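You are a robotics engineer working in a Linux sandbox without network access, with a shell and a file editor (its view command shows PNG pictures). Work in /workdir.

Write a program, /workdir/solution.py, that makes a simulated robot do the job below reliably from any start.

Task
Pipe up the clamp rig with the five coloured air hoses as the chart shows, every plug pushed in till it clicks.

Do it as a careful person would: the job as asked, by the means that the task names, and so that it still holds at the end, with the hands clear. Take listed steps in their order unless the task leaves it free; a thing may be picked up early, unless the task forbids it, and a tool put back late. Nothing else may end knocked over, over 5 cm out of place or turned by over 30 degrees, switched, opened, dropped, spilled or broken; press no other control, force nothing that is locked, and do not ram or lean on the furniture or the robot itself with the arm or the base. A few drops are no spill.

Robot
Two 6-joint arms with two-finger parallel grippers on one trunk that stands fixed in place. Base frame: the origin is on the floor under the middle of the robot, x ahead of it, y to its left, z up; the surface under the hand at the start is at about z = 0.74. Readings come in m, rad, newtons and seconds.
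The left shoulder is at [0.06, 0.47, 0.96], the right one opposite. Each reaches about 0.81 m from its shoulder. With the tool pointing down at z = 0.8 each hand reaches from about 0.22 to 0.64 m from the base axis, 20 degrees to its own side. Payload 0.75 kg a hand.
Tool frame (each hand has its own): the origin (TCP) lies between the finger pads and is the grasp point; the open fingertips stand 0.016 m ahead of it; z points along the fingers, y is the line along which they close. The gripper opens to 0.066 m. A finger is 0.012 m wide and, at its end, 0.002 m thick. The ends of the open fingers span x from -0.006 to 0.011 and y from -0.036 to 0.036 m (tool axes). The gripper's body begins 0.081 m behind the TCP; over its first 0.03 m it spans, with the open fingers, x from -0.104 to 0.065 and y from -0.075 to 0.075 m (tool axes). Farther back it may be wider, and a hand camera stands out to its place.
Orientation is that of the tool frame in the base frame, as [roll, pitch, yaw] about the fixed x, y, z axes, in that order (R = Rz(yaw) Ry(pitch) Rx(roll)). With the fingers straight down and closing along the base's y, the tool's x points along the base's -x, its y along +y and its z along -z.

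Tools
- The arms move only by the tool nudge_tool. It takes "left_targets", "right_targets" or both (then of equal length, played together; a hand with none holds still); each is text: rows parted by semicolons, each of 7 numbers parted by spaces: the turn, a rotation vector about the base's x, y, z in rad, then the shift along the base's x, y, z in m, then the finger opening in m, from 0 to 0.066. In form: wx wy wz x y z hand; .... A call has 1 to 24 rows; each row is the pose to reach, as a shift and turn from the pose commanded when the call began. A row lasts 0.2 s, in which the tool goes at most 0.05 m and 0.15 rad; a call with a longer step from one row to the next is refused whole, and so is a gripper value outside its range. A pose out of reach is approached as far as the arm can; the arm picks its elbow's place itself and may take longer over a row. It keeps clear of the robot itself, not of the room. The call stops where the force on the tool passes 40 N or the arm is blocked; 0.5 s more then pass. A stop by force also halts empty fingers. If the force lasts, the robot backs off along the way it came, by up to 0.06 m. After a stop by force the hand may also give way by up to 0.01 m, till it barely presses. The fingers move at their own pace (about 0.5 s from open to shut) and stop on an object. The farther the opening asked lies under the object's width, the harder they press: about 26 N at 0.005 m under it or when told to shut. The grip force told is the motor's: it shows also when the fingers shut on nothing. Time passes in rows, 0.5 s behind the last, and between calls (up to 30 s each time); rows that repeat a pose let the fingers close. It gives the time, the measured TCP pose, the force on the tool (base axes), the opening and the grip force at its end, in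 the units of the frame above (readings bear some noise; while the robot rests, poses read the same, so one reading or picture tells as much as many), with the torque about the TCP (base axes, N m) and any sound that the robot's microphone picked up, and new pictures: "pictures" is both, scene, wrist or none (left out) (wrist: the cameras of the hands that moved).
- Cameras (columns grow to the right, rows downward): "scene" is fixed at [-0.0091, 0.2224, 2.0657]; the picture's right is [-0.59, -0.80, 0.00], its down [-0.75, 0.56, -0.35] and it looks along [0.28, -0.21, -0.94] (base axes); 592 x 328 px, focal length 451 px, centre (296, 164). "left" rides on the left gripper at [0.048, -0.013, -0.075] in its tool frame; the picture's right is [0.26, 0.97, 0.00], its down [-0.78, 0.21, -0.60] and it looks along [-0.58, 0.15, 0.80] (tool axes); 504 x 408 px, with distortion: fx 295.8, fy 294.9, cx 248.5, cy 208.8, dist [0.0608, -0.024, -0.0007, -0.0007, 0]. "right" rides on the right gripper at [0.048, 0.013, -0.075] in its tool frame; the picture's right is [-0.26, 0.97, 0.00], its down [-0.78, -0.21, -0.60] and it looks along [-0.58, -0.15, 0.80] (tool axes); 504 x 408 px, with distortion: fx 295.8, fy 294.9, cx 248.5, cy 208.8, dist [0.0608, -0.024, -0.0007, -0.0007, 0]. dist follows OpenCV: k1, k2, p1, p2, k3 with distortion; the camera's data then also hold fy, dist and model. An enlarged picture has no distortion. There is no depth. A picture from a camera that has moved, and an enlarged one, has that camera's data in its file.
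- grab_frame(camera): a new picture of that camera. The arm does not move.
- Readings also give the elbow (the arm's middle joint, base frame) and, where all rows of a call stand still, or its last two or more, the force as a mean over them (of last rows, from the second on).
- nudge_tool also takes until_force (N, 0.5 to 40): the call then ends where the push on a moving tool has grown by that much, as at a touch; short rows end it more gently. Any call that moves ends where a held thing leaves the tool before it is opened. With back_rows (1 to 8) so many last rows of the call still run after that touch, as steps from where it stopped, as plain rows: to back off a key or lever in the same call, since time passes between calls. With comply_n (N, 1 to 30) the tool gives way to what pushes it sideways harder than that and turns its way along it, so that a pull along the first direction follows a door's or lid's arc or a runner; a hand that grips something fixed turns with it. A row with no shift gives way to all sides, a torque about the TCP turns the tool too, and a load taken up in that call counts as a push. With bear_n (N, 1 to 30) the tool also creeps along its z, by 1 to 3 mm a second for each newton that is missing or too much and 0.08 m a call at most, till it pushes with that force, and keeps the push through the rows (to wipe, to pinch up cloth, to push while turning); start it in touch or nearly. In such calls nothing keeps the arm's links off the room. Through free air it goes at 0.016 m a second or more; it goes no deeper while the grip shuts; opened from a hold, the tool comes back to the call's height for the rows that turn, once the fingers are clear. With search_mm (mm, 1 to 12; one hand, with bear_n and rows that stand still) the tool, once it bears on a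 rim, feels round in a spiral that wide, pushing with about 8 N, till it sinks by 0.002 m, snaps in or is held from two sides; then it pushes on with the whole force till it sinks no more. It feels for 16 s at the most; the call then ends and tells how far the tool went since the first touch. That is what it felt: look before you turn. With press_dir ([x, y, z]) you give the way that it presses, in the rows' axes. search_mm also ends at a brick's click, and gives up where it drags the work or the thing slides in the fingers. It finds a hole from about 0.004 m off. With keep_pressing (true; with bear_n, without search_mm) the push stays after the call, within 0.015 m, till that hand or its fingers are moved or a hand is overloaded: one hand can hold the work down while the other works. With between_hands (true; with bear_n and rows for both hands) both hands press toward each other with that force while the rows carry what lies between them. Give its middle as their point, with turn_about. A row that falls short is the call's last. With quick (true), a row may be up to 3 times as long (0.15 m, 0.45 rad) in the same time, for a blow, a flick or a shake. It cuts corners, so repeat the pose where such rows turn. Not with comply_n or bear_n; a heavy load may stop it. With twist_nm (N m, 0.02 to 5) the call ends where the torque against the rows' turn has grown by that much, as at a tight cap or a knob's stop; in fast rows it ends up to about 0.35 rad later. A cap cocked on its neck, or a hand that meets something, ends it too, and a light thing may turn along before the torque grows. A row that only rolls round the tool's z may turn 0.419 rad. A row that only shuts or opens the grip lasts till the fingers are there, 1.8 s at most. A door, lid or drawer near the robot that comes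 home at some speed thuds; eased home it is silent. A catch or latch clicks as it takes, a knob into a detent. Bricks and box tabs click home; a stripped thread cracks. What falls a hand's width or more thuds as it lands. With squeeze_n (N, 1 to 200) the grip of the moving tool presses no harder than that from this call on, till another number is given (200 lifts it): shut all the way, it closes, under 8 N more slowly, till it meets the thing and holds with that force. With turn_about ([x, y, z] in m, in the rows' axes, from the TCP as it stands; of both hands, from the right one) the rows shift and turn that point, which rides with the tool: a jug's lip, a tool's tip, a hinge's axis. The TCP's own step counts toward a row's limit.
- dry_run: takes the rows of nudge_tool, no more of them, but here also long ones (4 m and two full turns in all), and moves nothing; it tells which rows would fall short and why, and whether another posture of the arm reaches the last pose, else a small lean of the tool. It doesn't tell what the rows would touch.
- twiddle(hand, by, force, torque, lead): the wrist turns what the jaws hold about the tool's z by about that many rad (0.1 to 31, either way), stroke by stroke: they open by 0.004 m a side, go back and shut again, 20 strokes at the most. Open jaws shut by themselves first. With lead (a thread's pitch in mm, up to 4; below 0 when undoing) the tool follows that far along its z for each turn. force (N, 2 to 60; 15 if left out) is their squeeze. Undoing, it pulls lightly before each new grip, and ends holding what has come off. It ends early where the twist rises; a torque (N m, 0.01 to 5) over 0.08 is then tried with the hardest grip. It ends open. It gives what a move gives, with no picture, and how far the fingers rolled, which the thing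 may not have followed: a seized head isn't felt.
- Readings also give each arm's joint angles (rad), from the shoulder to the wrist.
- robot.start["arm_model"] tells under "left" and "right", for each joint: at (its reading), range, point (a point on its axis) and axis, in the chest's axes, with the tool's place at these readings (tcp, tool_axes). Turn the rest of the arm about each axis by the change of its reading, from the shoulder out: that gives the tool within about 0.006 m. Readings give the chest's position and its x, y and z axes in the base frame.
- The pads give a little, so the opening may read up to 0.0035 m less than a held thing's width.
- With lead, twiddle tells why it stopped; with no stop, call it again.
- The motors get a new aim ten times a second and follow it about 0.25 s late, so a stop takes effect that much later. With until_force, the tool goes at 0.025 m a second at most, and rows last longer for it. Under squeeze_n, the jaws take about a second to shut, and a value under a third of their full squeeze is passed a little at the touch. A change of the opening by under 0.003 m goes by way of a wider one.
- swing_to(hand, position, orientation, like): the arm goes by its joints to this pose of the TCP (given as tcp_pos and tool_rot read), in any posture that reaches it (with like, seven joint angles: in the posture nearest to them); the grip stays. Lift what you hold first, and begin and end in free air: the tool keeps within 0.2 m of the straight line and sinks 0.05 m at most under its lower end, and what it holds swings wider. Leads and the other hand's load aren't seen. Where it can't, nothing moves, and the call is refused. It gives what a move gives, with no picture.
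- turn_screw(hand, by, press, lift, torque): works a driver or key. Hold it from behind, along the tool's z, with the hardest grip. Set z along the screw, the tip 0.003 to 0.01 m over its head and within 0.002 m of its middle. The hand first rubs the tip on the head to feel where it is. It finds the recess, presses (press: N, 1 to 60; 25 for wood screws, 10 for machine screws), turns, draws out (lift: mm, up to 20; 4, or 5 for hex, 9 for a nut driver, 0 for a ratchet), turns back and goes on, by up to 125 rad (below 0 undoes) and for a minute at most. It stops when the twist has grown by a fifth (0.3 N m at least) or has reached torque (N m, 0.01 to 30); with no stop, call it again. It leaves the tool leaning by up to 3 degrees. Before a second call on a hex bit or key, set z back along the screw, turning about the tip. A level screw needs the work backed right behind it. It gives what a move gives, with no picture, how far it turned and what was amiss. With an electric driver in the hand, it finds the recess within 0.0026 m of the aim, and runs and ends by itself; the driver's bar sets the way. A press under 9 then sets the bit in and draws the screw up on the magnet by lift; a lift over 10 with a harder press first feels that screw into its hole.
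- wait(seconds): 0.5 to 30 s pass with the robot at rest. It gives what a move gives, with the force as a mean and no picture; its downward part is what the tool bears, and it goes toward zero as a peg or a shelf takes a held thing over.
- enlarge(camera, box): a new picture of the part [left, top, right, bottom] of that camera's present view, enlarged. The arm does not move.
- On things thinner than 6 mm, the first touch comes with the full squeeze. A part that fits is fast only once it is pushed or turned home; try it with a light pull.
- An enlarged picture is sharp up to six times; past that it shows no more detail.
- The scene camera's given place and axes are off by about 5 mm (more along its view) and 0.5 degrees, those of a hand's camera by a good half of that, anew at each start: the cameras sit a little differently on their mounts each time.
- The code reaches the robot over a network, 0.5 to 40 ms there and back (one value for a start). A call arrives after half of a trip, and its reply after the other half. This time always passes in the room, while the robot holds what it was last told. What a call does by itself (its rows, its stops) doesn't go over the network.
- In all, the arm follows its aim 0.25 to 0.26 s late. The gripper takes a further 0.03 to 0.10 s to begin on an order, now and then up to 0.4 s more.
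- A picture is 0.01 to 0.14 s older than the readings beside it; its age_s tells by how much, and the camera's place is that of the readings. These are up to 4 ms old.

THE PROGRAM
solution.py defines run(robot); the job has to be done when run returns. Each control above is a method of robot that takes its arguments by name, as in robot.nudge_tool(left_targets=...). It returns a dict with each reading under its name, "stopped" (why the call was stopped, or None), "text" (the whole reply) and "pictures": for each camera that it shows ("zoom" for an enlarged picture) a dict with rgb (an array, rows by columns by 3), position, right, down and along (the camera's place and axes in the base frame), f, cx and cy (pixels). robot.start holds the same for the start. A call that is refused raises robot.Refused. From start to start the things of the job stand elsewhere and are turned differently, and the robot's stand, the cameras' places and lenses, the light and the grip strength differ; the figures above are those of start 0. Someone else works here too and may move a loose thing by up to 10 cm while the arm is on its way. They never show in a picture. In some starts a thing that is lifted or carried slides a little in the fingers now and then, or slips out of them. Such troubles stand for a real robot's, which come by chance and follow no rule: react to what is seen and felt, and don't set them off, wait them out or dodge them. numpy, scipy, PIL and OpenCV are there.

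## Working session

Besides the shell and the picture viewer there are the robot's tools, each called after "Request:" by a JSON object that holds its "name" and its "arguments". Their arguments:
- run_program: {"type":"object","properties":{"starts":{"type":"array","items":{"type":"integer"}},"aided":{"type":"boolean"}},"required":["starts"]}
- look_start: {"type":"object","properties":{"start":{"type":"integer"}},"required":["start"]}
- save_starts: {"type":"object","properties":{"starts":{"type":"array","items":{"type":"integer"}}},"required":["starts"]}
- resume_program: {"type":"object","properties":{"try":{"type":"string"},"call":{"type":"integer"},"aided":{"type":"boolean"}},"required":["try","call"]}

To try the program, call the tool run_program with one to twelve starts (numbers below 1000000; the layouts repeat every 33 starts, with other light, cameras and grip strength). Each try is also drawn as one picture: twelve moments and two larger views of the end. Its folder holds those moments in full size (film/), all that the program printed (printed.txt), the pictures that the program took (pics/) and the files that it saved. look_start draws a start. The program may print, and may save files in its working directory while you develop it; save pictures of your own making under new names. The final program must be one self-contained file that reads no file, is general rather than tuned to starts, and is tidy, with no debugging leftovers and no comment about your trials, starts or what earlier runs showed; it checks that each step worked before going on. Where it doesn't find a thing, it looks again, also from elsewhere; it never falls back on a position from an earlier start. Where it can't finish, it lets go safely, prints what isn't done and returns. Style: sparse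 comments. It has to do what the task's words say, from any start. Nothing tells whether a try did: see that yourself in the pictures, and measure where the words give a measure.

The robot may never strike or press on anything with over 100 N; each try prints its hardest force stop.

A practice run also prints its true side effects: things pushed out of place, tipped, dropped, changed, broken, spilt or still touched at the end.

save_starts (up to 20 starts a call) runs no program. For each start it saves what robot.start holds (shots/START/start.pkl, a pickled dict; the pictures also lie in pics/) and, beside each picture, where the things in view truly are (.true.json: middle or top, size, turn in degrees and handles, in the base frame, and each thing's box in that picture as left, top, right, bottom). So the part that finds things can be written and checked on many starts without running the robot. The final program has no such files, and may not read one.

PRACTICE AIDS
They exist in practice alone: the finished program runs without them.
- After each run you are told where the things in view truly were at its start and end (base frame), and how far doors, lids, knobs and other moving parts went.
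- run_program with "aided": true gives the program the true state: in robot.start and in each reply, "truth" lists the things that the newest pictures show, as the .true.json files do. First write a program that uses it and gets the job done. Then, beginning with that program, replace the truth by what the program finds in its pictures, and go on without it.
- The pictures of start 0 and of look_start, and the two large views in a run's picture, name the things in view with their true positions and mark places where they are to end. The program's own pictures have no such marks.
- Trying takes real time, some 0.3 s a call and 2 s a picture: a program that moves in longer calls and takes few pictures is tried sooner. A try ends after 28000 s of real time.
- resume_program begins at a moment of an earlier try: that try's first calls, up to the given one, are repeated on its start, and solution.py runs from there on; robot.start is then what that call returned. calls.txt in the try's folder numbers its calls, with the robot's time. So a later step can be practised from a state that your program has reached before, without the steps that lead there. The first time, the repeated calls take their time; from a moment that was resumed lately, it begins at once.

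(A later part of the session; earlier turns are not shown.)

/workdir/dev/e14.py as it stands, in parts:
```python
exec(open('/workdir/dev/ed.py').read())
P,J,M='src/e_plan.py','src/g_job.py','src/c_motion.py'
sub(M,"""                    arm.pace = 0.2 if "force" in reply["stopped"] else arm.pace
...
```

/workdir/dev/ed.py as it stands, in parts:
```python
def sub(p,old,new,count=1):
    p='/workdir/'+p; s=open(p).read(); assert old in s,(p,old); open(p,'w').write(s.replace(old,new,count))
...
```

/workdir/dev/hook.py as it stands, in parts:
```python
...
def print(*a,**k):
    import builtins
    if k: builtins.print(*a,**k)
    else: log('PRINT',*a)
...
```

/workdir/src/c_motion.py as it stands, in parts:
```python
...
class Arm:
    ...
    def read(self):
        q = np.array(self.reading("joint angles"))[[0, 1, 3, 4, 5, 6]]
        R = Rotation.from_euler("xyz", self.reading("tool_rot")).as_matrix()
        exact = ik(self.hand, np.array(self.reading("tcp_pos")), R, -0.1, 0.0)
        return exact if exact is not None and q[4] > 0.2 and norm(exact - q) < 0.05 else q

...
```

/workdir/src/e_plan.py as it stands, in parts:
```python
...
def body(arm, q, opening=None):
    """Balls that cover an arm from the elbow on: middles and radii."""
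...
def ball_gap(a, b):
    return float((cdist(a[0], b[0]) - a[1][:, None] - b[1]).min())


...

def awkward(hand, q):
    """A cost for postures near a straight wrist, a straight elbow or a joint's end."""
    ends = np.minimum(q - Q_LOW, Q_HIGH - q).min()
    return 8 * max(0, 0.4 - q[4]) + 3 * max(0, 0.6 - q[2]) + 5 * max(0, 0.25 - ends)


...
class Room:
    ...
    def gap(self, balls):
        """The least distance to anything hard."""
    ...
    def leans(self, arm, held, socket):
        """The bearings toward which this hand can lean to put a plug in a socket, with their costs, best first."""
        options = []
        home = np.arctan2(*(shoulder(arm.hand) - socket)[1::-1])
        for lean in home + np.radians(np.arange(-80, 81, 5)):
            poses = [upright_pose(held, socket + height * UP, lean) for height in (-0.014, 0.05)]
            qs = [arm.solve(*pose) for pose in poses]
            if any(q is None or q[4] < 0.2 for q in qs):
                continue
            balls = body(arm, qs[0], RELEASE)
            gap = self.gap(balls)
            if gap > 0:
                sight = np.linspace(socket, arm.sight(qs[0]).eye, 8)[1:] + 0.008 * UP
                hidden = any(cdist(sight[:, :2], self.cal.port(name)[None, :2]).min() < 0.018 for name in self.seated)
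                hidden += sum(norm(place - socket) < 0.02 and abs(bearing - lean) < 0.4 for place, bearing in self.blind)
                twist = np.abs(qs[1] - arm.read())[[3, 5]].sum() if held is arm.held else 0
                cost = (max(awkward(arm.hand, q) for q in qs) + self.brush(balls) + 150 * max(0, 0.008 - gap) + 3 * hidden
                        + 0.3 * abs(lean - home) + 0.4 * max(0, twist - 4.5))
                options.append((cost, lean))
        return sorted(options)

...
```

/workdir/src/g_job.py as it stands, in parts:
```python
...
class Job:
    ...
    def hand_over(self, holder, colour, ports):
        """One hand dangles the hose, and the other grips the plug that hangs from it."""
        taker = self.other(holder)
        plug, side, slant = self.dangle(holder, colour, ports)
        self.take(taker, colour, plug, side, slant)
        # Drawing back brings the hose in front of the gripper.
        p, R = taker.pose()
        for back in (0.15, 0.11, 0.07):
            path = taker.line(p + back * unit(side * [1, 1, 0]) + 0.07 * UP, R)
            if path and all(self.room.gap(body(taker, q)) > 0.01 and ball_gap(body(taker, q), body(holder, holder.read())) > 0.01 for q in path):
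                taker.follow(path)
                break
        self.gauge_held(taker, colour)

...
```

```bash
cd /workdir && cat src/b_calib.py src/f_survey.py
```

```text
# ---------------------------------------------------------------- pictures and calibration

class Calibration:
    """The rig's place, and for each arm: joint offsets, camera shift and turn, fingertip shift."""

    SPREAD = np.r_[np.radians([1.0, 1.0, 1.0, 3.0, 2.0, 1.5]), [0.004] * 3, [0.005] * 3, [0.0007] * 3]

    def __init__(self):
        self.rig = None
        self.error = {hand: np.zeros(15) for hand in HANDS}
        self.mount = {}
        self.marks = []

    def to_world(self, points, rig=None):
        x, y, yaw = self.rig if rig is None else rig
        return np.asarray(points) @ rot_z(yaw).T + [x, y, PORT_Z]

    def port(self, name):
        return self.to_world(PORTS[name])

    def fit(self):
        def residuals(x):
            errors = dict(zip(HANDS, x[3:].reshape(2, 15)))
            out = [errors[hand] / self.SPREAD for hand in HANDS]
            for view, points, pixels, sigma, on_hand in self.marks:
                e = errors[view.hand]
                if on_hand:
                    seen = view.project(view.tool_to_world(points, e), e)
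                else:
                    seen = view.project(self.to_world(points, x[:3]), e)
                out.append((seen - pixels).ravel() / sigma)
            return np.concatenate(out)

        x = np.r_[self.rig, self.error["left"], self.error["right"]]
        x = least_squares(residuals, x, loss="soft_l1", f_scale=2.0, x_scale=0.01, max_nfev=12).x
        self.rig = x[:3]
        self.error = dict(zip(HANDS, x[3:].reshape(2, 15)))


class View:
    """One picture of a hand camera, with the means to go between it and the room."""

    def __init__(self, cal, hand, pic, q, opening, gain=1.0):
        self.cal, self.hand, self.q, self.opening = cal, hand, q, opening
        self.rgb = pic["rgb"].astype(np.float32) * gain
        self.size = np.array(self.rgb.shape[1::-1])
        self.f = np.array([pic["f"], pic.get("fy", pic["f"])])
        self.centre = np.array([pic["cx"], pic["cy"]])
        self.dist = np.array(pic.get("dist", np.zeros(5)), float)
        u, _, vt = np.linalg.svd(np.column_stack([pic["right"], pic["down"], pic["along"]]))
        p, R = fk(hand, q)
        self.mount = cal.mount.setdefault(hand, (R.T @ (pic["position"] - p), R.T @ u @ vt))
        R = u @ vt @ self.mount[1].T
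        exact = ik(hand, pic["position"] - R @ self.mount[0], R, -0.1, 0.0)
        if exact is not None and abs(q[4]) > 0.05 and norm(exact - q) < 0.1:
            self.q = exact
        self.key = self.tones = None

    def pose(self, error=None):
        """Camera place and axes, then tool place and axes, as they truly are."""
        e = self.cal.error[self.hand] if error is None else error
        if e.tobytes() != self.key:
            p, R = fk(self.hand, self.q + e[:6])
            self.key = e.tobytes()
            self._pose = p + R @ (self.mount[0] + e[6:9]), R @ turn(e[9:12]) @ self.mount[1], p + R @ e[12:], R
        return self._pose

    @property
    def eye(self):
        return self.pose()[0]

    def tool_to_world(self, points, error=None):
        _, _, p, R = self.pose(error)
        return np.asarray(points) @ R.T + p

    def depth(self, points):
        eye, C = self.pose()[:2]
        return (points - eye) @ C[:, 2]

    def project(self, points, error=None):
        eye, C = self.pose(error)[:2]
        X = (points - eye) @ C
        xy = np.clip(X[..., :2] / np.maximum(X[..., 2:], 1e-4), -1.5, 1.5)
        k1, k2, p1, p2, k3 = self.dist
        x, y = xy[..., 0], xy[..., 1]
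        r2 = x * x + y * y
        g = 1 + r2 * (k1 + r2 * (k2 + r2 * k3))
        xy = np.stack([x * g + 2 * p1 * x * y + p2 * (r2 + 2 * x * x), y * g + p1 * (r2 + 2 * y * y) + 2 * p2 * x * y], -1)
        return np.where(X[..., 2:] > 1e-3, xy * self.f + self.centre - PIXEL_SHIFT, -1e4)

    def rays(self, pixels):
        K = np.array([[self.f[0], 0, self.centre[0]], [0, self.f[1], self.centre[1]], [0, 0, 1]])
        xy = cv2.undistortPoints(np.asarray(pixels, float).reshape(-1, 1, 2) + PIXEL_SHIFT, K, self.dist)[:, 0]
        return unit(np.c_[xy, np.ones(len(xy))] @ self.pose()[1].T)

    def on_level(self, pixels, z):
        d = self.rays(pixels)
        return self.eye + d * ((z - self.eye[2]) / np.minimum(d[:, 2], -1e-3))[:, None]

    def inside(self, pixels, border=2):
        return np.all((pixels >= border) & (pixels <= self.size - 1 - border), axis=-1)

    def sample(self, points, image=None):
        return sample(self.rgb if image is None else image, self.project(points))


PIXEL_SHIFT = 0.5
RING, RING_HEIGHT = (0.0062, 0.009), 0.0002


def sample(image, pixels):
    flat = pixels.reshape(-1, 2).astype(np.float32)
    count = len(flat)
    flat = np.pad(flat, ((0, -count % 1024), (0, 0))).reshape(-1, 1024, 2)
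    out = cv2.remap(image, flat, None, cv2.INTER_LINEAR, borderMode=cv2.BORDER_REPLICATE)
    return out.reshape(-1, *image.shape[2:])[:count].reshape(pixels.shape[:-1] + image.shape[2:])


def yellowness(rgb):
    return ((rgb[..., 0] + rgb[..., 1]) / 2 - rgb[..., 2]) / (rgb.mean(-1) + 30)


def brass_rings(view):
    """Pixel centres of the closed brass rings in a picture."""
    y = yellowness(cv2.GaussianBlur(view.rgb, (0, 0), 0.6))
    y -= np.median(y)
    found = []
    for level in (0.16, 0.11, 0.23):
        mask = (y > level).astype(np.uint8)
        count, labels, stats, _ = cv2.connectedComponentsWithStats(mask)
        for i in range(1, count):
            x0, y0, w, h, area = stats[i]
            if area < 15 or max(w, h) > 70:
                continue
            hull = cv2.convexHull(np.argwhere(labels[y0:y0 + h, x0:x0 + w] == i)[:, ::-1].astype(np.float32))
            if len(hull) < 6:
                continue
            (u, v), (a, b), _ = cv2.fitEllipse(hull)
            disc = np.pi * a * b / 4
            c = np.array([u + x0, v + y0])
            if abs(cv2.contourArea(hull) / (disc + 1e-6) - 0.96) > 0.08 or not 0.4 * disc < area < 1.05 * disc:
                continue
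            if view.inside(c) and not mask[round(c[1]), round(c[0])] and all(norm(c - o) > 4 for o in found):
                found.append(c)
    return np.array(found).reshape(-1, 2)


def match_rig(view):
    """Which ring is which socket, by the pattern alone: (rig pose, socket numbers, pixels) or None."""
    pixels = brass_rings(view)
    if len(pixels) < 6:
        return None
    seen = view.on_level(pixels, PORT_Z)[:, :2] @ [1, 1j]
    model = SOCKETS[:, :2] @ [1, 1j]
    best = []
    for (a, b), (i, j) in itertools.product(itertools.combinations(range(len(seen)), 2), itertools.permutations(range(10), 2)):
        k = (seen[b] - seen[a]) / (model[j] - model[i])
        if abs(model[j] - model[i]) < 0.09 or abs(abs(k) - 1) > 0.15 or abs(np.angle(k)) > 0.8:
            continue
        gaps = np.abs(seen[:, None] - (seen[a] + k * (model - model[i])))
        best.append((np.exp(-(gaps.min(0) / 0.012) ** 2).sum(), k, seen[a] - k * model[i], gaps))
    if not best:
        return None
    _, k, origin, gaps = max(best, key=lambda b: b[0])
    ids = np.flatnonzero(gaps.min(0) < 0.016)
    if len(ids) < 6 or np.sum(ids >= 6) < 2:
        return None
    return np.array([origin.real, origin.imag, np.angle(k)]), ids, pixels[gaps.argmin(0)[ids]]


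def find_socket(view, centre, reach=0.005, overhang=0.0):
    """Pixel of the socket expected near this point, by template in the block's top plane; or None."""
    step = 0.0004
    n, m = 30, int(reach / step) + 1
    ticks = np.arange(-n - m, n + m + 1) * step
    away = unit((centre - view.eye) * [1, 1, 0] + [1e-6, 0, 0])
    grid = centre + ticks[:, None, None] * away + ticks[None, :, None] * np.cross(UP, away)
    if not view.inside(view.project(grid[m:-m:n, m:-m:n]), -3 - overhang * view.f[0] / view.depth(centre)).all():
        return None
    patch = view.sample(grid)
    r = np.hypot(*np.meshgrid(ticks[m:-m], ticks[m:-m]))
    blur = 0.9 * view.depth(centre) / view.f[0] / step
    slant = max(0.2, -unit(centre - view.eye)[2])
    scores = []
    for image, shape in ((yellowness(patch), (r > RING[0] - 0.0003) & (r < RING[1])), (-patch.mean(2), r < 0.0041)):
        template = cv2.GaussianBlur(shape.astype(np.float32), (0, 0), sigmaX=blur, sigmaY=blur / slant)
        crop = slice(None) if len(scores) == 0 else slice(n - 14, -(n - 14))
        scores.append(cv2.matchTemplate(np.ascontiguousarray(image[crop, crop]), template[crop, crop], cv2.TM_CCOEFF_NORMED))
    score = scores[0] + 0.4 * np.maximum(scores[1], 0)
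    i, j = np.unravel_index(score.argmax(), score.shape)
    if scores[0][i, j] < 0.68 or min(i, j) == 0 or max(i, j) == 2 * m:
        return None
    di, dj = peak_offset(score[i - 1:i + 2, j]), peak_offset(score[i, j - 1:j + 2])
    return view.project(centre + step * ((i + di - m) * away + (j + dj - m) * np.cross(UP, away)))


def gauge_socket(view, guess):
    """A near socket's place from the two edges of its brass ring, whose size tells the distance; or None."""
    pixel = find_socket(view, guess, 0.008, 0.008)
    if pixel is None:
        return None
    ray = view.rays([pixel])[0]
    centre = view.eye + ray * ((guess - view.eye) @ ray)
    ways = np.array([heading(a) for a in np.linspace(0, 2 * np.pi, 48, endpoint=False)])
    brass = yellowness(cv2.GaussianBlur(view.rgb, (0, 0), 1.0))
    offsets = np.arange(-14, 15) * 0.0001
    for _ in range(3):
        rims, pixels, normals = [], [], []
        for radius, sign in zip(RING, (1, -1)):
            rim = radius * ways + RING_HEIGHT * (sign * ways @ ray < 0)[:, None] * UP
            profile = view.sample(centre + rim + offsets[:, None, None] * ways, brass)
            slope = sign * (profile[4:] - profile[:-4])
            for j, i in enumerate(slope.argmax(0)):
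                if 0 < i < len(slope) - 1 and slope[i, j] > 0.3 * np.median(slope.max(0)):
                    edge = centre + rim[j] + (offsets[i + 2] + 0.0001 * peak_offset(slope[i - 1:i + 2, j])) * ways[j]
                    at, on = view.project(np.array([edge, edge + 0.0001 * np.cross(UP, ways[j])]))
                    rims.append(rim[j])
                    pixels.append(at)
                    normals.append(unit(on - at)[::-1] * [1, -1] * (0.3 + 0.7 * norm(np.cross(ways[j], unit(ray * [1, 1, 0])))))
        if len(rims) < 40:
            return None
        scale = 0.2 + 0.00004 * view.f[0] / view.depth(centre)
        fit = least_squares(lambda c: ((view.project(c + np.array(rims)) - pixels) * normals).sum(1) / scale, centre,
                            loss="cauchy", x_scale=0.001)
        centre = fit.x
    return centre if np.median(np.abs(fit.fun)) < 1.5 and norm(centre - guess) < 0.012 else None


def is_open(view, centre):
    """Whether the picture shows this socket's whole brass ring round a dark mouth."""
    pixel = find_socket(view, centre, 0.008)
    if pixel is None:
        return False
    circle = np.array([heading(a) for a in np.arange(12) * np.pi / 6])
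    mouth, ring = (view.sample(view.on_level([pixel], centre[2]) + r * circle) for r in (0.002, np.mean(RING)))
    level = ring.max(1)
    return np.median(mouth) < 0.5 * np.median(level) and level.min() > 0.7 * level.max() and yellowness(ring).min() > 0.07


def peak_offset(three):
    a, b, c = three
    return float(np.clip(0.5 * (a - c) / min(a - 2 * b + c, -1e-9), -0.5, 0.5))


def note_sockets(view, reach=0.005):
    """Adds the sockets that show in this picture to the calibration; returns how many."""
    found = [(s, find_socket(view, view.cal.to_world(s), reach)) for s in SOCKETS]
    found = [(s, pixel) for s, pixel in found if pixel is not None]
    if found:
        view.cal.marks.append((view, np.array([s for s, _ in found]), np.array([p for _, p in found]), 0.7, False))
    return len(found)


# Outline of a fingertip as its camera sees it: tool x, y beyond the pad, tool z.
FINGERTIP = np.array([[13.6, 11.3, -10], [7.9, 0.25, 16], [-2.1, 0.1, 16], [-11.3, 2.6, -10]]) / 1000


def note_fingertips(views):
    """Adds the fingertips, seen in several pictures with the same opening, to the calibration."""
    view = views[0]
    grey = np.log(np.percentile([v.rgb.mean(2) for v in views], 70, axis=0).astype(np.float32) + 10)
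    grey = cv2.GaussianBlur(grey, (0, 0), 1.2)
    slope = np.dstack([cv2.Sobel(grey, -1, 1, 0), cv2.Sobel(grey, -1, 0, 1)])
    for side in (1, -1):
        corners = (FINGERTIP + [0, view.opening / 2, 0]) * [1, side, 1]
        u = view.project(view.tool_to_world(corners))
        steps = np.linspace(0.05, 0.45, 10)[:, None]
        edges = [(u[1] + steps * (u[0] - u[1]), u[1] - u[0]), (u[1] + (0.1 + 1.6 * steps) * (u[2] - u[1]), u[2] - u[1]),
                 (u[2] + steps * (u[3] - u[2]), u[3] - u[2])]
        shift = np.zeros(2)
        for span, step in ((36, 1.5), (1.5, 0.25)):
            shifts = shift + np.array(list(itertools.product(np.arange(-span, span + 0.01, step), repeat=2)))
            scores = [np.maximum(sample(slope, shifts[:, None] + at) @ (side * unit([-d[1], d[0]])), 0).mean(1) for at, d in edges]
            total = np.prod(scores, axis=0)
            shift = shifts[total.argmax()]
        if total.max() > 0.1:
            view.cal.marks.append((view, corners[1:3], u[1:3] + shift, 0.5, True))


# ---------------------------------------------------------------- first look round

def white_balance(views):
    pixels = np.concatenate([v.rgb[::6, ::6].reshape(-1, 3) for v in views])
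    level = pixels.mean(1)
    plain = pixels[(level > np.percentile(level, 45)) & (np.ptp(pixels, axis=1) < 0.35 * level)]
    return (150 / np.median(plain, axis=0)).astype(np.float32)


def calibrate(station):
    """Finds the rig, and from pictures of its sockets the errors of both arms and cameras."""
    cal = station.cal
    for arm in station.arms.values():
        arm.move(arm.pose()[0] * [1, 1, 0] + [0, 0, 1.06], opening=WIDE, step=0.04)
        arm.follow(joint_line(arm.read(), arm.solve(*park_pose(arm.hand))))
        arm.rebase()
    for hand, arm in station.arms.items():
        side, views = -MIRROR[hand], []
        for guess in ([cal.to_world([-0.05, 0.03, 0])] if cal.rig is not None else []) + [
                np.array([x, y, PORT_Z]) for x in (0.46, 0.38, 0.54) for y in (-0.03, 0.08, -0.14)]:
            q = arm.solve(*arm.aimed(guess + [-0.14, 0.06 * side, 0.30], guess, -UP, 0.42))
            if q is None:
                continue
            arm.follow(joint_line(arm.read(), q))
            views.append(arm.look())
            station.gain[hand] = station.gain[hand] * white_balance(views[-1:])
            views[-1].rgb *= white_balance(views[-1:])
            match = match_rig(views[-1])
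            if match:
                break
        else:
            raise Halt("the rig wasn't found")
        if cal.rig is None:
            cal.rig = match[0]
        cal.marks.append((views[-1], SOCKETS[match[1]], match[2], 1.0, False))
        cal.fit()
        middle = cal.to_world([-0.05, 0.03, 0])
        for bearing, height, away, roll in ((190, 0.20, 0.13, -1.0), (150, 0.17, 0.19, -0.5), (100, 0.17, 0.19, 0.0),
                                            (120, 0.20, 0.13, 0.9), (170, 0.20, 0.15, 1.1)):
            eye = middle + away * heading(np.radians(bearing) * side) + height * UP
            q = arm.solve(*arm.aimed(eye, middle, turn(unit(middle - eye) * roll * side) @ -UP, 0.3), 0.1)
            if q is not None and q[4] > 0.2:
                arm.follow(joint_line(arm.read(), q))
                views.append(arm.look())
                match = match_rig(views[-1])
                if match:
                    cal.marks.append((views[-1], SOCKETS[match[1]], match[2], 1.0, False))
                else:
                    note_sockets(views[-1], 0.012)
                cal.fit()
        cal.marks = [m for m in cal.marks if m[0].hand != hand]
        for view in views:
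            note_sockets(view)
        note_fingertips(views)
        cal.fit()
        arm.follow(joint_line(arm.read(), arm.solve(*park_pose(hand))))



class Chart:
    """The chart on its easel. Places on it are given in m from its top left corner, rightward and downward."""

    SIZE, LEAN, FOOT = np.array([0.42, 0.297]), np.radians(28.3), TABLE + 0.004
    PANELS = [((16, 56, 296, 276), 0.0), ((25, 85, 62, 142), 0.7), ((90, 85, 275, 142), 0.7),
              ((69, 202, 147, 249), 0.7), ((182, 202, 260, 249), 0.7)]
    CIRCLES = [0.182, 0.105] - SOCKETS[:, [1, 0]] * [0.77, 1.05]

    def __init__(self, pose):
        self.pose = pose

    @classmethod
    def spots(cls, poses, places):
        up = cls.SIZE[1] - places[:, 1]
        flat = up * np.sin(cls.LEAN) + 1j * (cls.SIZE[0] / 2 - places[:, 0])
        flat = (poses[:, 0] + 1j * poses[:, 1])[:, None] + np.exp(1j * poses[:, 2:]) * flat
        return np.stack([flat.real, flat.imag, 0 * flat.real + cls.FOOT + up * np.cos(cls.LEAN)], -1)

    @classmethod
    def likeness(cls, view, poses, step):
        """How well the picture's light and shade fit the chart at each of these poses."""
        places = np.array(list(itertools.product(np.arange(6, 340, step), np.arange(44, 290, step))), float)
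        shade = np.ones(len(places))
        for (u0, v0, u1, v1), level in cls.PANELS:
            shade[np.all((places > (u0, v0)) & (places < (u1, v1)), axis=1)] = level
        keep = (places[:, 0] < 304) | (places[:, 1] > 262)
        places, shade = places[keep] / 1000, shade[keep]
        grey = cv2.medianBlur(np.clip(view.rgb.max(2), 0, 255).astype(np.uint8), 3).astype(np.float32)
        scores = []
        for part in np.array_split(poses, len(poses) // 2000 + 1):
            pixels = view.project(cls.spots(part, places))
            seen = sample(grey, pixels)
            w = view.inside(pixels) & (seen > 70)
            count = w.sum(1, keepdims=True) + 1e-6
            a, b = (w * (x - (w * x).sum(1, keepdims=True) / count) for x in (seen, shade))
            scores.append((unit(a) * unit(b)).sum(1) * np.minimum(w.mean(1) / 0.7, 1))
        return np.concatenate(scores)

    @classmethod
    def find(cls, view, rig):
        poses = rig + np.array(list(itertools.product(np.arange(0, 0.3, 0.012), np.arange(-0.25, 0.3, 0.012), np.arange(-0.48, 0.5, 0.12))))
        rng, spread = np.random.default_rng(0), np.array([0.008, 0.008, 0.06])
        for k in range(6):
            scores = cls.likeness(view, poses, 7 if k else 19)
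            best = poses[np.argsort(-scores)[:12]]
            poses = np.vstack([best, np.repeat(best, 15, axis=0) + rng.normal(size=(180, 3)) * spread * 0.65 ** k])
        return cls(best[0]) if scores.max() > 0.6 else None

    def at(self, places):
        return self.spots(self.pose[None], np.reshape(places, (-1, 2)))[0]

    def gap(self, points):
        local = (points - [*self.pose[:2], self.FOOT]) @ rot_z(self.pose[2]) @ rot_y(self.LEAN)
        return box_gap(local, np.array([[(-0.012, -self.SIZE[0] / 2, -0.05), (0.2, self.SIZE[0] / 2, self.SIZE[1])]]))

    def read(self, view):
        """The two ports that each colour's line joins; None if the picture leaves any doubt."""
        ring = np.array([r * heading(a)[:2] for a in np.linspace(0, 2 * np.pi, 60) for r in (0.0155, 0.018)])
        pixels = view.project(self.at(self.CIRCLES[:, None] + ring)).reshape(10, -1, 2, 2)
        rgb = sample(view.rgb, pixels)
        paper = np.median(rgb, axis=(1, 2))
        if not view.inside(pixels).all() or np.any(np.percentile(rgb.max(-1), 10, axis=(1, 2)) < 0.4 * paper.max()):
            return None
        tones = tone(rgb * 215 / np.median(paper, axis=0))
        colours = [colour for colour in PAINT if colour != "white"]
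        met = np.array([paint(tones, colour).min(2).max(1) for colour in colours])
        names = np.where(met.max(0) > 0.4, np.array(colours)[met.argmax(0)], "white")
        pairs = {colour: [port for port, name in zip(PORTS, names) if name == colour] for colour in PAINT}
        return pairs if all(len(ports) == 2 for ports in pairs.values()) else None
```

```bash
cd /workdir && cat src/*.py > /tmp/all.py && python3 - <<'E'
import ast,re,collections
s=open('/tmp/all.py').read(); t=ast.parse(s)
names=collections.Counter(re.findall(r'[A-Za-z_]\w*',s))
defs=set()
for n in ast.walk(t):
    if isinstance(n,(ast.FunctionDef,ast.ClassDef)): defs.add(n.name)
    if isinstance(n,ast.Name) and isinstance(n.ctx,ast.Store): defs.add(n.id)
    if isinstance(n,ast.Attribute) and isinstance(n.ctx,ast.Store): defs.add(n.attr)
    if isinstance(n,(ast.Import,ast.ImportFrom)): defs|={a.name.split('.')[0] for a in n.names}
print('once:',[d for d in defs if names[d]<2])
for f in ast.walk(t):
    if isinstance(f,ast.FunctionDef):
        used={n.id for n in ast.walk(f) if isinstance(n,ast.Name) and isinstance(n.ctx,ast.Load)}
        st={n.id for n in ast.walk(f) if isinstance(n,ast.Name) and isinstance(n.ctx,ast.Store)}|{a.arg for a in f.args.args}
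        u=st-used-{'_','self','cls'}
        if u: print(f.name,u)
print('long',[(i+1,len(l)) for i,l in enumerate(s.split('\n')) if len(l)>140])
E
```

```text
once: ['numpy', 'run']
awkward {'hand'}
long [(1518, 141), (1736, 145)]
```

```bash
cd /workdir && cat > dev/e15.py <<'E'
exec(open('/workdir/dev/ed.py').read())
P,J,F='src/e_plan.py','src/g_job.py','src/f_survey.py'
sub(P,"def awkward(hand, q):","def awkward(q):")
sub(P,"awkward(arm.hand, q)","awkward(q)",9)
sub(F,"\n\n\n\nclass Chart","\n\n\nclass Chart")
sub(F,"""        poses = rig + np.array(list(itertools.product(np.arange(0, 0.3, 0.012), np.arange(-0.25, 0.3, 0.012), np.arange(-0.48, 0.5, 0.12))))
""" if False else """        poses = rig + np.array(list(itertools.product(np.arange(0, 0.3, 0.012), np.arange(-0.25, 0.3, 0.012), np.arange(-0.48, 0.5, 0.12))))
""","""        poses = rig + np.mgrid[0:0.3:0.012, -0.25:0.3:0.012, -0.48:0.5:0.12].reshape(3, -1).T
""")
sub(J,"""            if path and all(self.room.gap(body(taker, q)) > 0.01 and ball_gap(body(taker, q), body(holder, holder.read())) > 0.01 for q in path):
""","""            sweep = [body(taker, q) for q in path or []]
            if path and all(min(self.room.gap(balls), ball_gap(balls, body(holder, holder.read()))) > 0.01 for balls in sweep):
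""")
E
python3 dev/e15.py && python3 -c "
import numpy as np,itertools
a=np.array(list(itertools.product(np.arange(0, 0.3, 0.012), np.arange(-0.25, 0.3, 0.012), np.arange(-0.48, 0.5, 0.12))));b=np.mgrid[0:0.3:0.012, -0.25:0.3:0.012, -0.48:0.5:0.12].reshape(3, -1).T
print(a.shape,b.shape,np.abs(a-b).max())"; grep -n "awkward" src/*.py | cut -c1-120; sh dev/mk.sh m1
```

```text
(10350, 3) (10350, 3) 4.440892098500626e-16
src/e_plan.py:81:def awkward(q):
src/e_plan.py:148:                cost = (max(awkward(q) for q in qs) + self.brush(balls) + 150 * max(0, 0.008 - gap) + 
src/e_plan.py:180:                cost = (max(awkward(q) for q in qs) + self.brush(balls[0]) + 3 * abs(slant - SLANT)
src/e_plan.py:223:                    cost = sum(awkward(q) + self.brush(b) for q, b in zip(qs, balls))
ok
```

Request:
{"name": "run_program", "arguments": {"starts": [34,35,36,38,40,42,46,47,48,49,50,51], "aided": true}}

```text
start 34: the program ran to its end; ended at 864 s after 524 calls; force stops 0; side effects: none; picture: runs/033_start34/film.png
truly, at the start (base frame, m): red air hose middle [0.467, -0.302, 0.744]; red hose plug middle [0.36, -0.271, 0.747], turned 153.0 degrees; red hose plug middle [0.379, -0.234, 0.747], turned 154.0 degrees; blue air hose middle [0.442, 0.375, 0.744]; blue hose plug middle [0.339, 0.33, 0.747], turned -168.0 degrees; blue hose plug middle [0.33, 0.371, 0.747], turned -167.0 degrees; yellow air hose middle [0.431, -0.372, 0.744]; yellow hose plug middle [0.321, -0.39, 0.747], turned 178.0 degrees; yellow hose plug middle [0.322, -0.348, 0.747], turned 179.0 degrees; green air hose middle [0.39, 0.275, 0.744]; green hose plug middle [0.279, 0.26, 0.747], turned 176.0 degrees; green hose plug middle [0.281, 0.302, 0.747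], turned 177.0 degrees; white air hose middle [0.261, -0.09, 0.744]; white hose plug middle [0.26, 0.022, 0.747], turned 79.0 degrees; white hose plug middle [0.301, 0.015, 0.747], turned 80.0 degrees
truly, at the end (base frame, m): red air hose middle [0.521, 0.101, 0.915]; red hose plug middle [0.518, 0.061, 0.8], turned 67.0 degrees; red hose plug middle [0.517, 0.145, 0.811], turned -20.0 degrees; blue air hose middle [0.463, 0.04, 0.905]; blue hose plug middle [0.517, 0.013, 0.8], turned 89.0 degrees; blue hose plug middle [0.41, 0.033, 0.801], turned -28.0 degrees; yellow air hose middle [0.469, 0.033, 0.899]; yellow hose plug middle [0.411, 0.087, 0.8], turned 112.0 degrees; yellow hose plug middle [0.517, -0.035, 0.8], turned 70.0 degrees; green air hose middle [0.469, -0.062, 0.908]; green hose plug middle [0.518, -0.083, 0.8], turned 87.0 degrees; white air hose middle [0.46, -0.125, 0.899]; white hose plug middle [0.41, -0.111, 0.8], turned 131.0 degrees; white hose plug middle [0.517, -0.131, 0.8], turned 74.0 degrees

start 35: the program ran to its end; ended at 1064 s after 601 calls; force stops 0; side effects: none; picture: runs/033_start35/film.png
truly, at the start (base frame, m): red air hose middle [0.404, -0.198, 0.784]; red hose plug middle [0.341, -0.266, 0.748], turned 147.0 degrees; red hose plug middle [0.316, -0.233, 0.748], turned 147.0 degrees; blue air hose middle [0.421, 0.245, 0.744]; blue hose plug middle [0.32, 0.292, 0.747], turned 144.0 degrees; blue hose plug middle [0.344, 0.326, 0.747], turned 144.0 degrees; yellow air hose middle [0.526, -0.375, 0.744]; yellow hose plug middle [0.439, -0.446, 0.747], turned -152.0 degrees; yellow hose plug middle [0.419, -0.409, 0.747], turned -151.0 degrees; green air hose middle [0.417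, 0.131, 0.753]; green hose plug middle [0.308, 0.113, 0.748], turned -13.0 degrees; green hose plug middle [0.315, 0.155, 0.747], turned 172.0 degrees; white air hose middle [0.267, -0.142, 0.744]; white hose plug middle [0.263, -0.03, 0.747], turned 81.0 degrees; white hose plug middle [0.304, -0.037, 0.747], turned 81.0 degrees; hose chart middle [0.687, -0.024, 0.873], turned -87.0 degrees
truly, at the end (base frame, m): red air hose middle [0.565, 0.068, 0.887]; red hose plug middle [0.517, 0.096, 0.811], turned 137.0 degrees; red hose plug middle [0.518, 0.011, 0.8], turned -88.0 degrees; blue air hose middle [0.474, -0.013, 0.903]; blue hose plug middle [0.518, -0.037, 0.8], turned 90.0 degrees; blue hose plug middle [0.41, -0.017, 0.8], turned -73.0 degrees; yellow air hose middle [0.459, -0.022, 0.897]; yellow hose plug middle [0.41, 0.037, 0.8], turned 109.0 degrees; yellow hose plug middle [0.518, -0.085, 0.8], turned 72.0 degrees; green air hose middle [0.474, -0.109, 0.903]; green hose plug middle [0.518, -0.132, 0.8], turned 131.0 degrees; green hose plug middle [0.411, -0.108, 0.801], turned -26.0 degrees; white air hose middle [0.461, -0.176, 0.898]; white hose plug middle [0.41, -0.162, 0.8], turned 96.0 degrees; white hose plug middle [0.517, -0.181, 0.8], turned 65.0 degrees

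start 36: the program ran to its end; ended at 1372 s after 769 calls; force stops 0; side effects: none; picture: runs/033_start36/film.png
truly, at the start (base frame, m): red air hose middle [0.467, -0.274, 0.744]; red hose plug middle [0.356, -0.286, 0.747], turned 175.0 degrees; red hose plug middle [0.36, -0.244, 0.747], turned 176.0 degrees; blue air hose middle [0.393, 0.318, 0.744]; blue hose plug middle [0.287, 0.358, 0.747], turned 148.0 degrees; blue hose plug middle [0.311, 0.391, 0.747], turned 155.0 degrees; yellow air hose middle [0.365, -0.373, 0.744]; yellow hose plug middle [0.258, -0.34, 0.747], turned 152.0 degrees; yellow hose plug middle [0.277, -0.303, 0.747], turned 153.0 degrees; green air hose middle [0.408, 0.237, 0.746]; green hose plug middle [0.3, 0.232, 0.75], turned 26.0 degrees; green hose plug middle [0.305, 0.267, 0.748], turned 141.0 degrees; white air hose middle [0.229, -0.071, 0.744]; white hose plug middle [0.229, 0.041, 0.747], turned 78.0 degrees; white hose plug middle [0.27, 0.033, 0.747], turned 79.0 degrees; hose chart middle [0.677, 0.112, 0.873], turned -81.0 degrees
truly, at the end (base frame, m): red air hose middle [0.46, 0.105, 0.91]; red hose plug middle [0.468, 0.145, 0.81], turned 110.0 degrees; red hose plug middle [0.467, 0.061, 0.801], turned 32.0 degrees; blue air hose middle [0.416, 0.027, 0.908]; blue hose plug middle [0.36, 0.033, 0.801], turned -90.0 degrees; blue hose plug middle [0.468, 0.013, 0.8], turned -98.0 degrees; yellow air hose middle [0.426, 0.033, 0.902]; yellow hose plug middle [0.467, -0.035, 0.8], turned 75.0 degrees; yellow hose plug middle [0.36, 0.087, 0.8], turned -63.0 degrees; green air hose middle [0.415, -0.076, 0.898]; green hose plug middle [0.36, -0.058, 0.801], turned 158.0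 degrees; green hose plug middle [0.467, -0.083, 0.801], turned 54.0 degrees; white air hose middle [0.421, -0.098, 0.899]; white hose plug middle [0.36, -0.111, 0.8], turned 139.0 degrees; white hose plug middle [0.468, -0.131, 0.8], turned -125.0 degrees

start 38: the program ran to its end; ended at 3130 s after 1606 calls; force stops 0; side effects: none; picture: runs/033_start38/film.png
truly, at the start (base frame, m): red air hose middle [0.522, -0.276, 0.749]; red hose plug middle [0.449, -0.334, 0.747], turned -141.0 degrees; red hose plug middle [0.426, -0.299, 0.748], turned -140.0 degrees; blue air hose middle [0.49, 0.353, 0.744]; blue hose plug middle [0.381, 0.33, 0.747], turned -180.0 degrees; blue hose plug middle [0.38, 0.372, 0.747], turned -178.0 degrees; yellow air hose middle [0.54, -0.475, 0.744]; yellow hose plug middle [0.429, -0.487, 0.747], turned 175.0 degrees; yellow hose plug middle [0.432, -0.445, 0.747], turned 176.0 degrees; green air hose middle [0.377, 0.146, 0.744]; green hose plug middle [0.272, 0.103, 0.747], turned 174.0 degrees; green hose plug middle [0.277, 0.144, 0.747], turned 172.0 degrees; white air hose middle [0.302, -0.108, 0.744]; white hose plug middle [0.284, 0.003, 0.747], turned 87.0 degrees; white hose plug middle [0.326, 0.002, 0.747], turned 89.0 degrees; hose chart middle [0.71, -0.144, 0.873], turned -108.0 degrees
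truly, at the end (base frame, m): red air hose middle [0.53, 0.054, 0.897]; red hose plug middle [0.518, 0.095, 0.81], turned 83.0 degrees; red hose plug middle [0.518, 0.012, 0.8], turned 62.0 degrees; blue air hose middle [0.454, -0.033, 0.907]; blue hose plug middle [0.41, -0.017, 0.8], turned -78.0 degrees; yellow air hose middle [0.509, -0.027, 0.883]; yellow hose plug middle [0.468, -0.029, 0.771], turned 85.0 degrees; yellow hose plug middle [0.517, -0.085, 0.8], turned 69.0 degrees; green air hose middle [0.458, -0.088, 0.896]; green hose plug middle [0.518, -0.133, 0.8], turned 76.0 degrees; green hose plug middle [0.41, -0.107, 0.8], turned -7.0 degrees; white air hose middle [0.465, -0.165, 0.908]; white hose plug middle [0.518, -0.181, 0.8], turned 69.0 degrees; white hose plug middle [0.41, -0.162, 0.8], turned 75.0 degrees

start 40: the program ran to its end; ended at 994 s after 605 calls; force stops 0; side effects: none; picture: runs/033_start40/film.png
truly, at the start (base frame, m): red air hose middle [0.486, -0.274, 0.744]; red hose plug middle [0.381, -0.315, 0.747], turned -170.0 degrees; red hose plug middle [0.374, -0.273, 0.747], turned -169.0 degrees; blue air hose middle [0.393, 0.375, 0.744]; blue hose plug middle [0.287, 0.339, 0.747], turned -173.0 degrees; blue hose plug middle [0.281, 0.38, 0.747], turned -171.0 degrees; yellow air hose middle [0.465, -0.473, 0.744]; yellow hose plug middle [0.36, -0.433, 0.747], turned 149.0 degrees; yellow hose plug middle [0.382, -0.397, 0.747], turned 149.0 degrees; green air hose middle [0.457, 0.242, 0.744]; green hose plug middle [0.364, 0.18, 0.747], turned -159.0 degrees; green hose plug middle [0.348, 0.219, 0.747], turned -157.0 degrees; white air hose middle [0.272, -0.098, 0.744];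 white hose plug middle [0.231, 0.006, 0.747], turned 102.0 degrees; white hose plug middle [0.272, 0.014, 0.747], turned 103.0 degrees
truly, at the end (base frame, m): red air hose middle [0.472, 0.049, 0.915]; red hose plug middle [0.468, 0.011, 0.8], turned 25.0 degrees; red hose plug middle [0.467, 0.095, 0.811], turned -37.0 degrees; blue air hose middle [0.421, -0.016, 0.905]; blue hose plug middle [0.468, -0.037, 0.8], turned 92.0 degrees; blue hose plug middle [0.36, -0.016, 0.8], turned -80.0 degrees; yellow air hose middle [0.432, -0.014, 0.898]; yellow hose plug middle [0.468, -0.085, 0.8], turned 67.0 degrees; yellow hose plug middle [0.36, 0.037, 0.801], turned -109.0 degrees; green air hose middle [0.419, -0.11, 0.908]; green hose plug middle [0.468, -0.133, 0.8], turned 98.0 degrees; green hose plug middle [0.36, -0.107, 0.801], turned -16.0 degrees; white air hose middle [0.414, -0.165, 0.908]; white hose plug middle [0.468, -0.181, 0.8], turned 98.0 degrees; white hose plug middle [0.36, -0.162, 0.8], turned 70.0 degrees

start 42: the program ran to its end; ended at 1055 s after 573 calls; force stops 0; side effects: none; picture: runs/033_start42/film.png
truly, at the start (base frame, m): red air hose middle [0.324, -0.319, 0.744]; red hose plug middle [0.213, -0.306, 0.747], turned 164.0 degrees; red hose plug middle [0.225, -0.266, 0.747], turned 163.0 degrees; blue air hose middle [0.35, 0.363, 0.744]; blue hose plug middle [0.254, 0.307, 0.747], turned -161.0 degrees; blue hose plug middle [0.239, 0.346, 0.747], turned -160.0 degrees; yellow air hose middle [0.473, -0.443, 0.744]; yellow hose plug middle [0.373, -0.395, 0.747], turned 141.0 degrees; yellow hose plug middle [0.395, -0.362, 0.749], turned 92.0 degrees; green air hose middle [0.485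, 0.164, 0.744]; green hose plug middle [0.372, 0.163, 0.747], turned 168.0 degrees; green hose plug middle [0.381, 0.204, 0.747], turned 168.0 degrees; white air hose middle [0.272, -0.158, 0.744]; white hose plug middle [0.214, -0.071, 0.747], turned 128.0 degrees; white hose plug middle [0.248, -0.046, 0.747], turned 126.0 degrees
truly, at the end (base frame, m): red air hose middle [0.459, 0.055, 0.908]; red hose plug middle [0.468, 0.095, 0.81], turned 104.0 degrees; red hose plug middle [0.468, 0.011, 0.8], turned 13.0 degrees; blue air hose middle [0.424, -0.011, 0.902]; blue hose plug middle [0.468, -0.037, 0.8], turned 100.0 degrees; blue hose plug middle [0.36, -0.017, 0.8], turned -83.0 degrees; yellow air hose middle [0.424, -0.019, 0.903]; yellow hose plug middle [0.468, -0.085, 0.8], turned 66.0 degrees; yellow hose plug middle [0.36, 0.037, 0.8], turned -64.0 degrees; green air hose middle [0.42, -0.11, 0.908]; green hose plug middle [0.468, -0.132, 0.8], turned 107.0 degrees; green hose plug middle [0.361, -0.108, 0.8], turned -9.0 degrees; white air hose middle [0.421, -0.165, 0.907]; white hose plug middle [0.468, -0.181, 0.8], turned 60.0 degrees; white hose plug middle [0.36, -0.162, 0.8], turned 56.0 degrees

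start 46: the program ran to its end; ended at 964 s after 568 calls; force stops 0; side effects: none; picture: runs/033_start46/film.png
truly, at the start (base frame, m): red air hose middle [0.373, -0.26, 0.744]; red hose plug middle [0.263, -0.245, 0.747], turned 164.0 degrees; red hose plug middle [0.275, -0.205, 0.747], turned 164.0 degrees; blue air hose middle [0.542, 0.382, 0.744]; blue hose plug middle [0.437, 0.344, 0.747], turned -172.0 degrees; blue hose plug middle [0.43, 0.385, 0.747], turned -170.0 degrees; yellow air hose middle [0.449, -0.37, 0.744]; yellow hose plug middle [0.361, -0.439, 0.747], turned -152.0 degrees; yellow hose plug middle [0.341, -0.402, 0.747], turned -152.0 degrees; green air hose middle [0.377, 0.187, 0.744]; green hose plug middle [0.271, 0.152, 0.747], turned -174.0 degrees; green hose plug middle [0.266, 0.193, 0.747], turned -172.0 degrees; white air hose middle [0.255, -0.042, 0.744]; white hose plug middle [0.272, 0.069, 0.747], turned 69.0 degrees; white hose plug middle [0.312, 0.055, 0.747], turned 71.0 degrees; hose chart middle [0.772, -0.107, 0.873], turned -82.0 degrees
truly, at the end (base frame, m): red air hose middle [0.524, 0.044, 0.913]; red hose plug middle [0.518, 0.011, 0.8], turned 21.0 degrees; red hose plug middle [0.518, 0.095, 0.81], turned -28.0 degrees; blue air hose middle [0.475, -0.009, 0.901]; blue hose plug middle [0.518, -0.037, 0.8], turned 91.0 degrees; blue hose plug middle [0.41, -0.017, 0.8], turned -76.0 degrees; yellow air hose middle [0.473, -0.022, 0.901]; yellow hose plug middle [0.518, -0.085, 0.801], turned 60.0 degrees; yellow hose plug middle [0.41, 0.037, 0.8], turned -102.0 degrees; green air hose middle [0.47, -0.111, 0.907]; green hose plug middle [0.518, -0.133, 0.8],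 turned 91.0 degrees; green hose plug middle [0.41, -0.108, 0.8], turned -15.0 degrees; white air hose middle [0.466, -0.165, 0.9]; white hose plug middle [0.411, -0.162, 0.8], turned 111.0 degrees; white hose plug middle [0.517, -0.181, 0.8], turned 77.0 degrees

start 47: the program ran to its end; ended at 845 s after 506 calls; force stops 0; side effects: none; picture: runs/033_start47/film.png
truly, at the start (base frame, m): red air hose middle [0.493, -0.303, 0.744]; red hose plug middle [0.382, -0.312, 0.747], turned 173.0 degrees; red hose plug middle [0.387, -0.27, 0.747], turned 174.0 degrees; blue air hose middle [0.394, 0.328, 0.744]; blue hose plug middle [0.289, 0.29, 0.747], turned -172.0 degrees; blue hose plug middle [0.282, 0.332, 0.747], turned -170.0 degrees; yellow air hose middle [0.403, -0.402, 0.744]; yellow hose plug middle [0.292, -0.384, 0.747], turned 160.0 degrees; yellow hose plug middle [0.307, -0.345, 0.747], turned 161.0 degrees; green air hose middle [0.504, 0.232, 0.744]; green hose plug middle [0.396, 0.202, 0.747], turned -177.0 degrees; green hose plug middle [0.392, 0.244, 0.747], turned -175.0 degrees; white air hose middle [0.283, -0.037, 0.744]; white hose plug middle [0.283, 0.075, 0.747], turned 78.0 degrees; white hose plug middle [0.324, 0.067, 0.747], turned 80.0 degrees
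truly, at the end (base frame, m): red air hose middle [0.529, 0.046, 0.913]; red hose plug middle [0.518, 0.011, 0.8], turned 22.0 degrees; red hose plug middle [0.517, 0.095, 0.811], turned -43.0 degrees; blue air hose middle [0.475, -0.006, 0.901]; blue hose plug middle [0.518, -0.037, 0.8], turned 94.0 degrees; blue hose plug middle [0.41, -0.017, 0.8], turned -79.0 degrees; yellow air hose middle [0.475, -0.019, 0.901]; yellow hose plug middle [0.518, -0.084, 0.8], turned 65.0 degrees; yellow hose plug middle [0.41, 0.037, 0.8], turned -109.0 degrees; green air hose middle [0.47, -0.109, 0.907]; green hose plug middle [0.518, -0.133, 0.8], turned 85.0 degrees; white air hose middle [0.467, -0.165, 0.908]; white hose plug middle [0.518, -0.181, 0.8], turned 68.0 degrees; white hose plug middle [0.41, -0.162, 0.8], turned 67.0 degrees

start 48: the program ran to its end; ended at 881 s after 547 calls; force stops 0; side effects: none; picture: runs/033_start48/film.png
truly, at the start (base frame, m): red air hose middle [0.378, -0.298, 0.744]; blue air hose middle [0.512, 0.275, 0.744]; blue hose plug middle [0.4, 0.264, 0.747], turned 174.0 degrees; blue hose plug middle [0.404, 0.306, 0.747], turned 176.0 degrees; yellow air hose middle [0.428, -0.464, 0.744]; green air hose middle [0.385, 0.165, 0.744]; green hose plug middle [0.274, 0.192, 0.747], turned 145.0 degrees; green hose plug middle [0.299, 0.226, 0.747], turned 144.0 degrees; white air hose middle [0.317, -0.069, 0.744]; white hose plug middle [0.284, 0.038, 0.747], turned 95.0 degrees; white hose plug middle [0.325, 0.042, 0.747], turned 97.0 degrees; hose chart middle [0.804, -0.112, 0.873], turned -96.0 degrees
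truly, at the end (base frame, m): red air hose middle [0.523, 0.052, 0.914]; red hose plug middle [0.518, 0.011, 0.8], turned 67.0 degrees; red hose plug middle [0.518, 0.095, 0.81], turned -33.0 degrees; blue air hose middle [0.475, -0.009, 0.902]; blue hose plug middle [0.518, -0.037, 0.8], turned 90.0 degrees; blue hose plug middle [0.41, -0.017, 0.8], turned -68.0 degrees; yellow air hose middle [0.473, -0.02, 0.901]; yellow hose plug middle [0.518, -0.085, 0.8], turned 65.0 degrees; yellow hose plug middle [0.41, 0.037, 0.8], turned -103.0 degrees; green air hose middle [0.462, -0.099, 0.904]; green hose plug middle [0.518, -0.133, 0.8], turned 91.0 degrees; white air hose middle [0.468, -0.166, 0.908]; white hose plug middle [0.518, -0.181, 0.8], turned 56.0 degrees; white hose plug middle [0.411, -0.162, 0.8], turned 74.0 degrees

start 49: the program ran to its end; ended at 879 s after 517 calls; force stops 0; side effects: none; picture: runs/033_start49/film.png
truly, at the start (base frame, m): red air hose middle [0.437, -0.32, 0.744]; red hose plug middle [0.327, -0.295, 0.747], turned 158.0 degrees; red hose plug middle [0.345, -0.258, 0.747], turned 157.0 degrees; blue air hose middle [0.509, 0.322, 0.744]; blue hose plug middle [0.401, 0.306, 0.747], turned 177.0 degrees; blue hose plug middle [0.399, 0.327, 0.747], turned -173.0 degrees; yellow air hose middle [0.479, -0.361, 0.75]; yellow hose plug middle [0.426, -0.453, 0.749], turned 76.0 degrees; yellow hose plug middle [0.404, -0.441, 0.748], turned -139.0 degrees; green air hose middle [0.426, 0.242, 0.744]; green hose plug middle [0.323, 0.192, 0.747], turned -164.0 degrees; green hose plug middle [0.316, 0.233, 0.747], turned -161.0 degrees; white air hose middle [0.342, -0.094, 0.744]; white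 hose plug middle [0.334, 0.018, 0.747], turned 82.0 degrees; white hose plug middle [0.375, 0.013, 0.747], turned 84.0 degrees
truly, at the end (base frame, m): red air hose middle [0.573, 0.047, 0.914]; red hose plug middle [0.568, 0.011, 0.8], turned 48.0 degrees; red hose plug middle [0.567, 0.095, 0.81], turned -92.0 degrees; blue air hose middle [0.526, -0.011, 0.902]; blue hose plug middle [0.568, -0.037, 0.8], turned 82.0 degrees; blue hose plug middle [0.46, -0.017, 0.801], turned -77.0 degrees; yellow air hose middle [0.522, -0.021, 0.901]; yellow hose plug middle [0.46, 0.037, 0.801], turned 80.0 degrees; yellow hose plug middle [0.568, -0.085, 0.8], turned -130.0 degrees; green air hose middle [0.52, -0.112, 0.907]; green hose plug middle [0.568, -0.133, 0.8], turned 83.0 degrees; green hose plug middle [0.46, -0.108, 0.8], turned -20.0 degrees; white air hose middle [0.516, -0.167, 0.908]; white hose plug middle [0.568, -0.181, 0.8], turned 66.0 degrees; white hose plug middle [0.46, -0.162, 0.8], turned 69.0 degrees

start 50: the program ran to its end; ended at 924 s after 566 calls; force stops 0; side effects: none; picture: runs/033_start50/film.png
truly, at the start (base frame, m): red air hose middle [0.379, -0.349, 0.744]; red hose plug middle [0.268, -0.333, 0.747], turned 161.0 degrees; red hose plug middle [0.282, -0.293, 0.747], turned 161.0 degrees; blue air hose middle [0.537, 0.349, 0.744]; blue hose plug middle [0.44, 0.294, 0.747], turned -162.0 degrees; blue hose plug middle [0.426, 0.334, 0.747], turned -161.0 degrees; yellow air hose middle [0.444, -0.417, 0.744]; yellow hose plug middle [0.347, -0.474, 0.747], turned -161.0 degrees; yellow hose plug middle [0.333, -0.434, 0.747], turned -160.0 degrees; green air hose middle [0.39, 0.221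, 0.744]; green hose plug middle [0.296, 0.162, 0.747], turned -160.0 degrees; green hose plug middle [0.28, 0.201, 0.747], turned -158.0 degrees; white air hose middle [0.266, -0.081, 0.744]; white hose plug middle [0.284, 0.029, 0.747], turned 69.0 degrees; white hose plug middle [0.324, 0.015, 0.747], turned 70.0 degrees; hose chart middle [0.742, -0.007, 0.873], turned -81.0 degrees
truly, at the end (base frame, m): red air hose middle [0.52, 0.046, 0.914]; red hose plug middle [0.517, 0.011, 0.801], turned 23.0 degrees; red hose plug middle [0.518, 0.095, 0.81], turned -84.0 degrees; blue air hose middle [0.472, -0.015, 0.904]; blue hose plug middle [0.518, -0.037, 0.8], turned 97.0 degrees; blue hose plug middle [0.41, -0.017, 0.8], turned -73.0 degrees; yellow air hose middle [0.457, -0.023, 0.897]; yellow hose plug middle [0.41, 0.037, 0.8], turned 119.0 degrees; yellow hose plug middle [0.518, -0.085, 0.8], turned 68.0 degrees; green air hose middle [0.469, -0.112, 0.908]; green hose plug middle [0.518, -0.133, 0.8], turned 84.0 degrees; green hose plug middle [0.41, -0.108, 0.801], turned -17.0 degrees; white air hose middle [0.462, -0.17, 0.908]; white hose plug middle [0.517, -0.181, 0.801], turned 86.0 degrees; white hose plug middle [0.41, -0.162, 0.8], turned 114.0 degrees

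start 51: the program ran to its end; ended at 998 s after 603 calls; force stops 0; side effects: none; picture: runs/033_start51/film.png
truly, at the start (base frame, m): red air hose middle [0.535, -0.324, 0.744]; red hose plug middle [0.424, -0.317, 0.747], turned 166.0 degrees; red hose plug middle [0.434, -0.277, 0.747], turned 166.0 degrees; blue air hose middle [0.401, 0.287, 0.744]; blue hose plug middle [0.289, 0.278, 0.747], turned 173.0 degrees; blue hose plug middle [0.294, 0.32, 0.747], turned 175.0 degrees; yellow air hose middle [0.399, -0.45, 0.744]; yellow hose plug middle [0.287, -0.447, 0.747], turned 168.0 degrees; yellow hose plug middle [0.296, -0.406, 0.747], turned 169.0 degrees; green air hose middle [0.464, 0.166, 0.744]; green hose plug middle [0.352, 0.188, 0.747], turned 151.0 degrees; green hose plug middle [0.372, 0.225, 0.747], turned 151.0 degrees; white air hose middle [0.318, -0.017, 0.744]; white hose plug middle [0.282, 0.089, 0.747], turned 96.0 degrees; white hose plug middle [0.324, 0.095, 0.747], turned 98.0 degrees; hose chart middle [0.743, -0.139, 0.873], turned -71.0 degrees
truly, at the end (base frame, m): red air hose middle [0.523, 0.05, 0.914]; red hose plug middle [0.518, 0.011, 0.8], turned 23.0 degrees; red hose plug middle [0.518, 0.095, 0.81], turned -27.0 degrees; blue air hose middle [0.477, -0.016, 0.898]; blue hose plug middle [0.518, -0.037, 0.8], turned 85.0 degrees; blue hose plug middle [0.41, -0.017, 0.801], turned -76.0 degrees; yellow air hose middle [0.475, -0.013, 0.902]; yellow hose plug middle [0.517, -0.085, 0.8], turned 60.0 degrees; yellow hose plug middle [0.411, 0.037, 0.8], turned -103.0 degrees; green air hose middle [0.465, -0.103, 0.906]; green hose plug middle [0.518, -0.133, 0.8], turned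 96.0 degrees; green hose plug middle [0.41, -0.107, 0.801], turned -17.0 degrees; white air hose middle [0.463, -0.17, 0.909]; white hose plug middle [0.517, -0.181, 0.8], turned 52.0 degrees; white hose plug middle [0.41, -0.162, 0.8], turned 74.0 degrees
```

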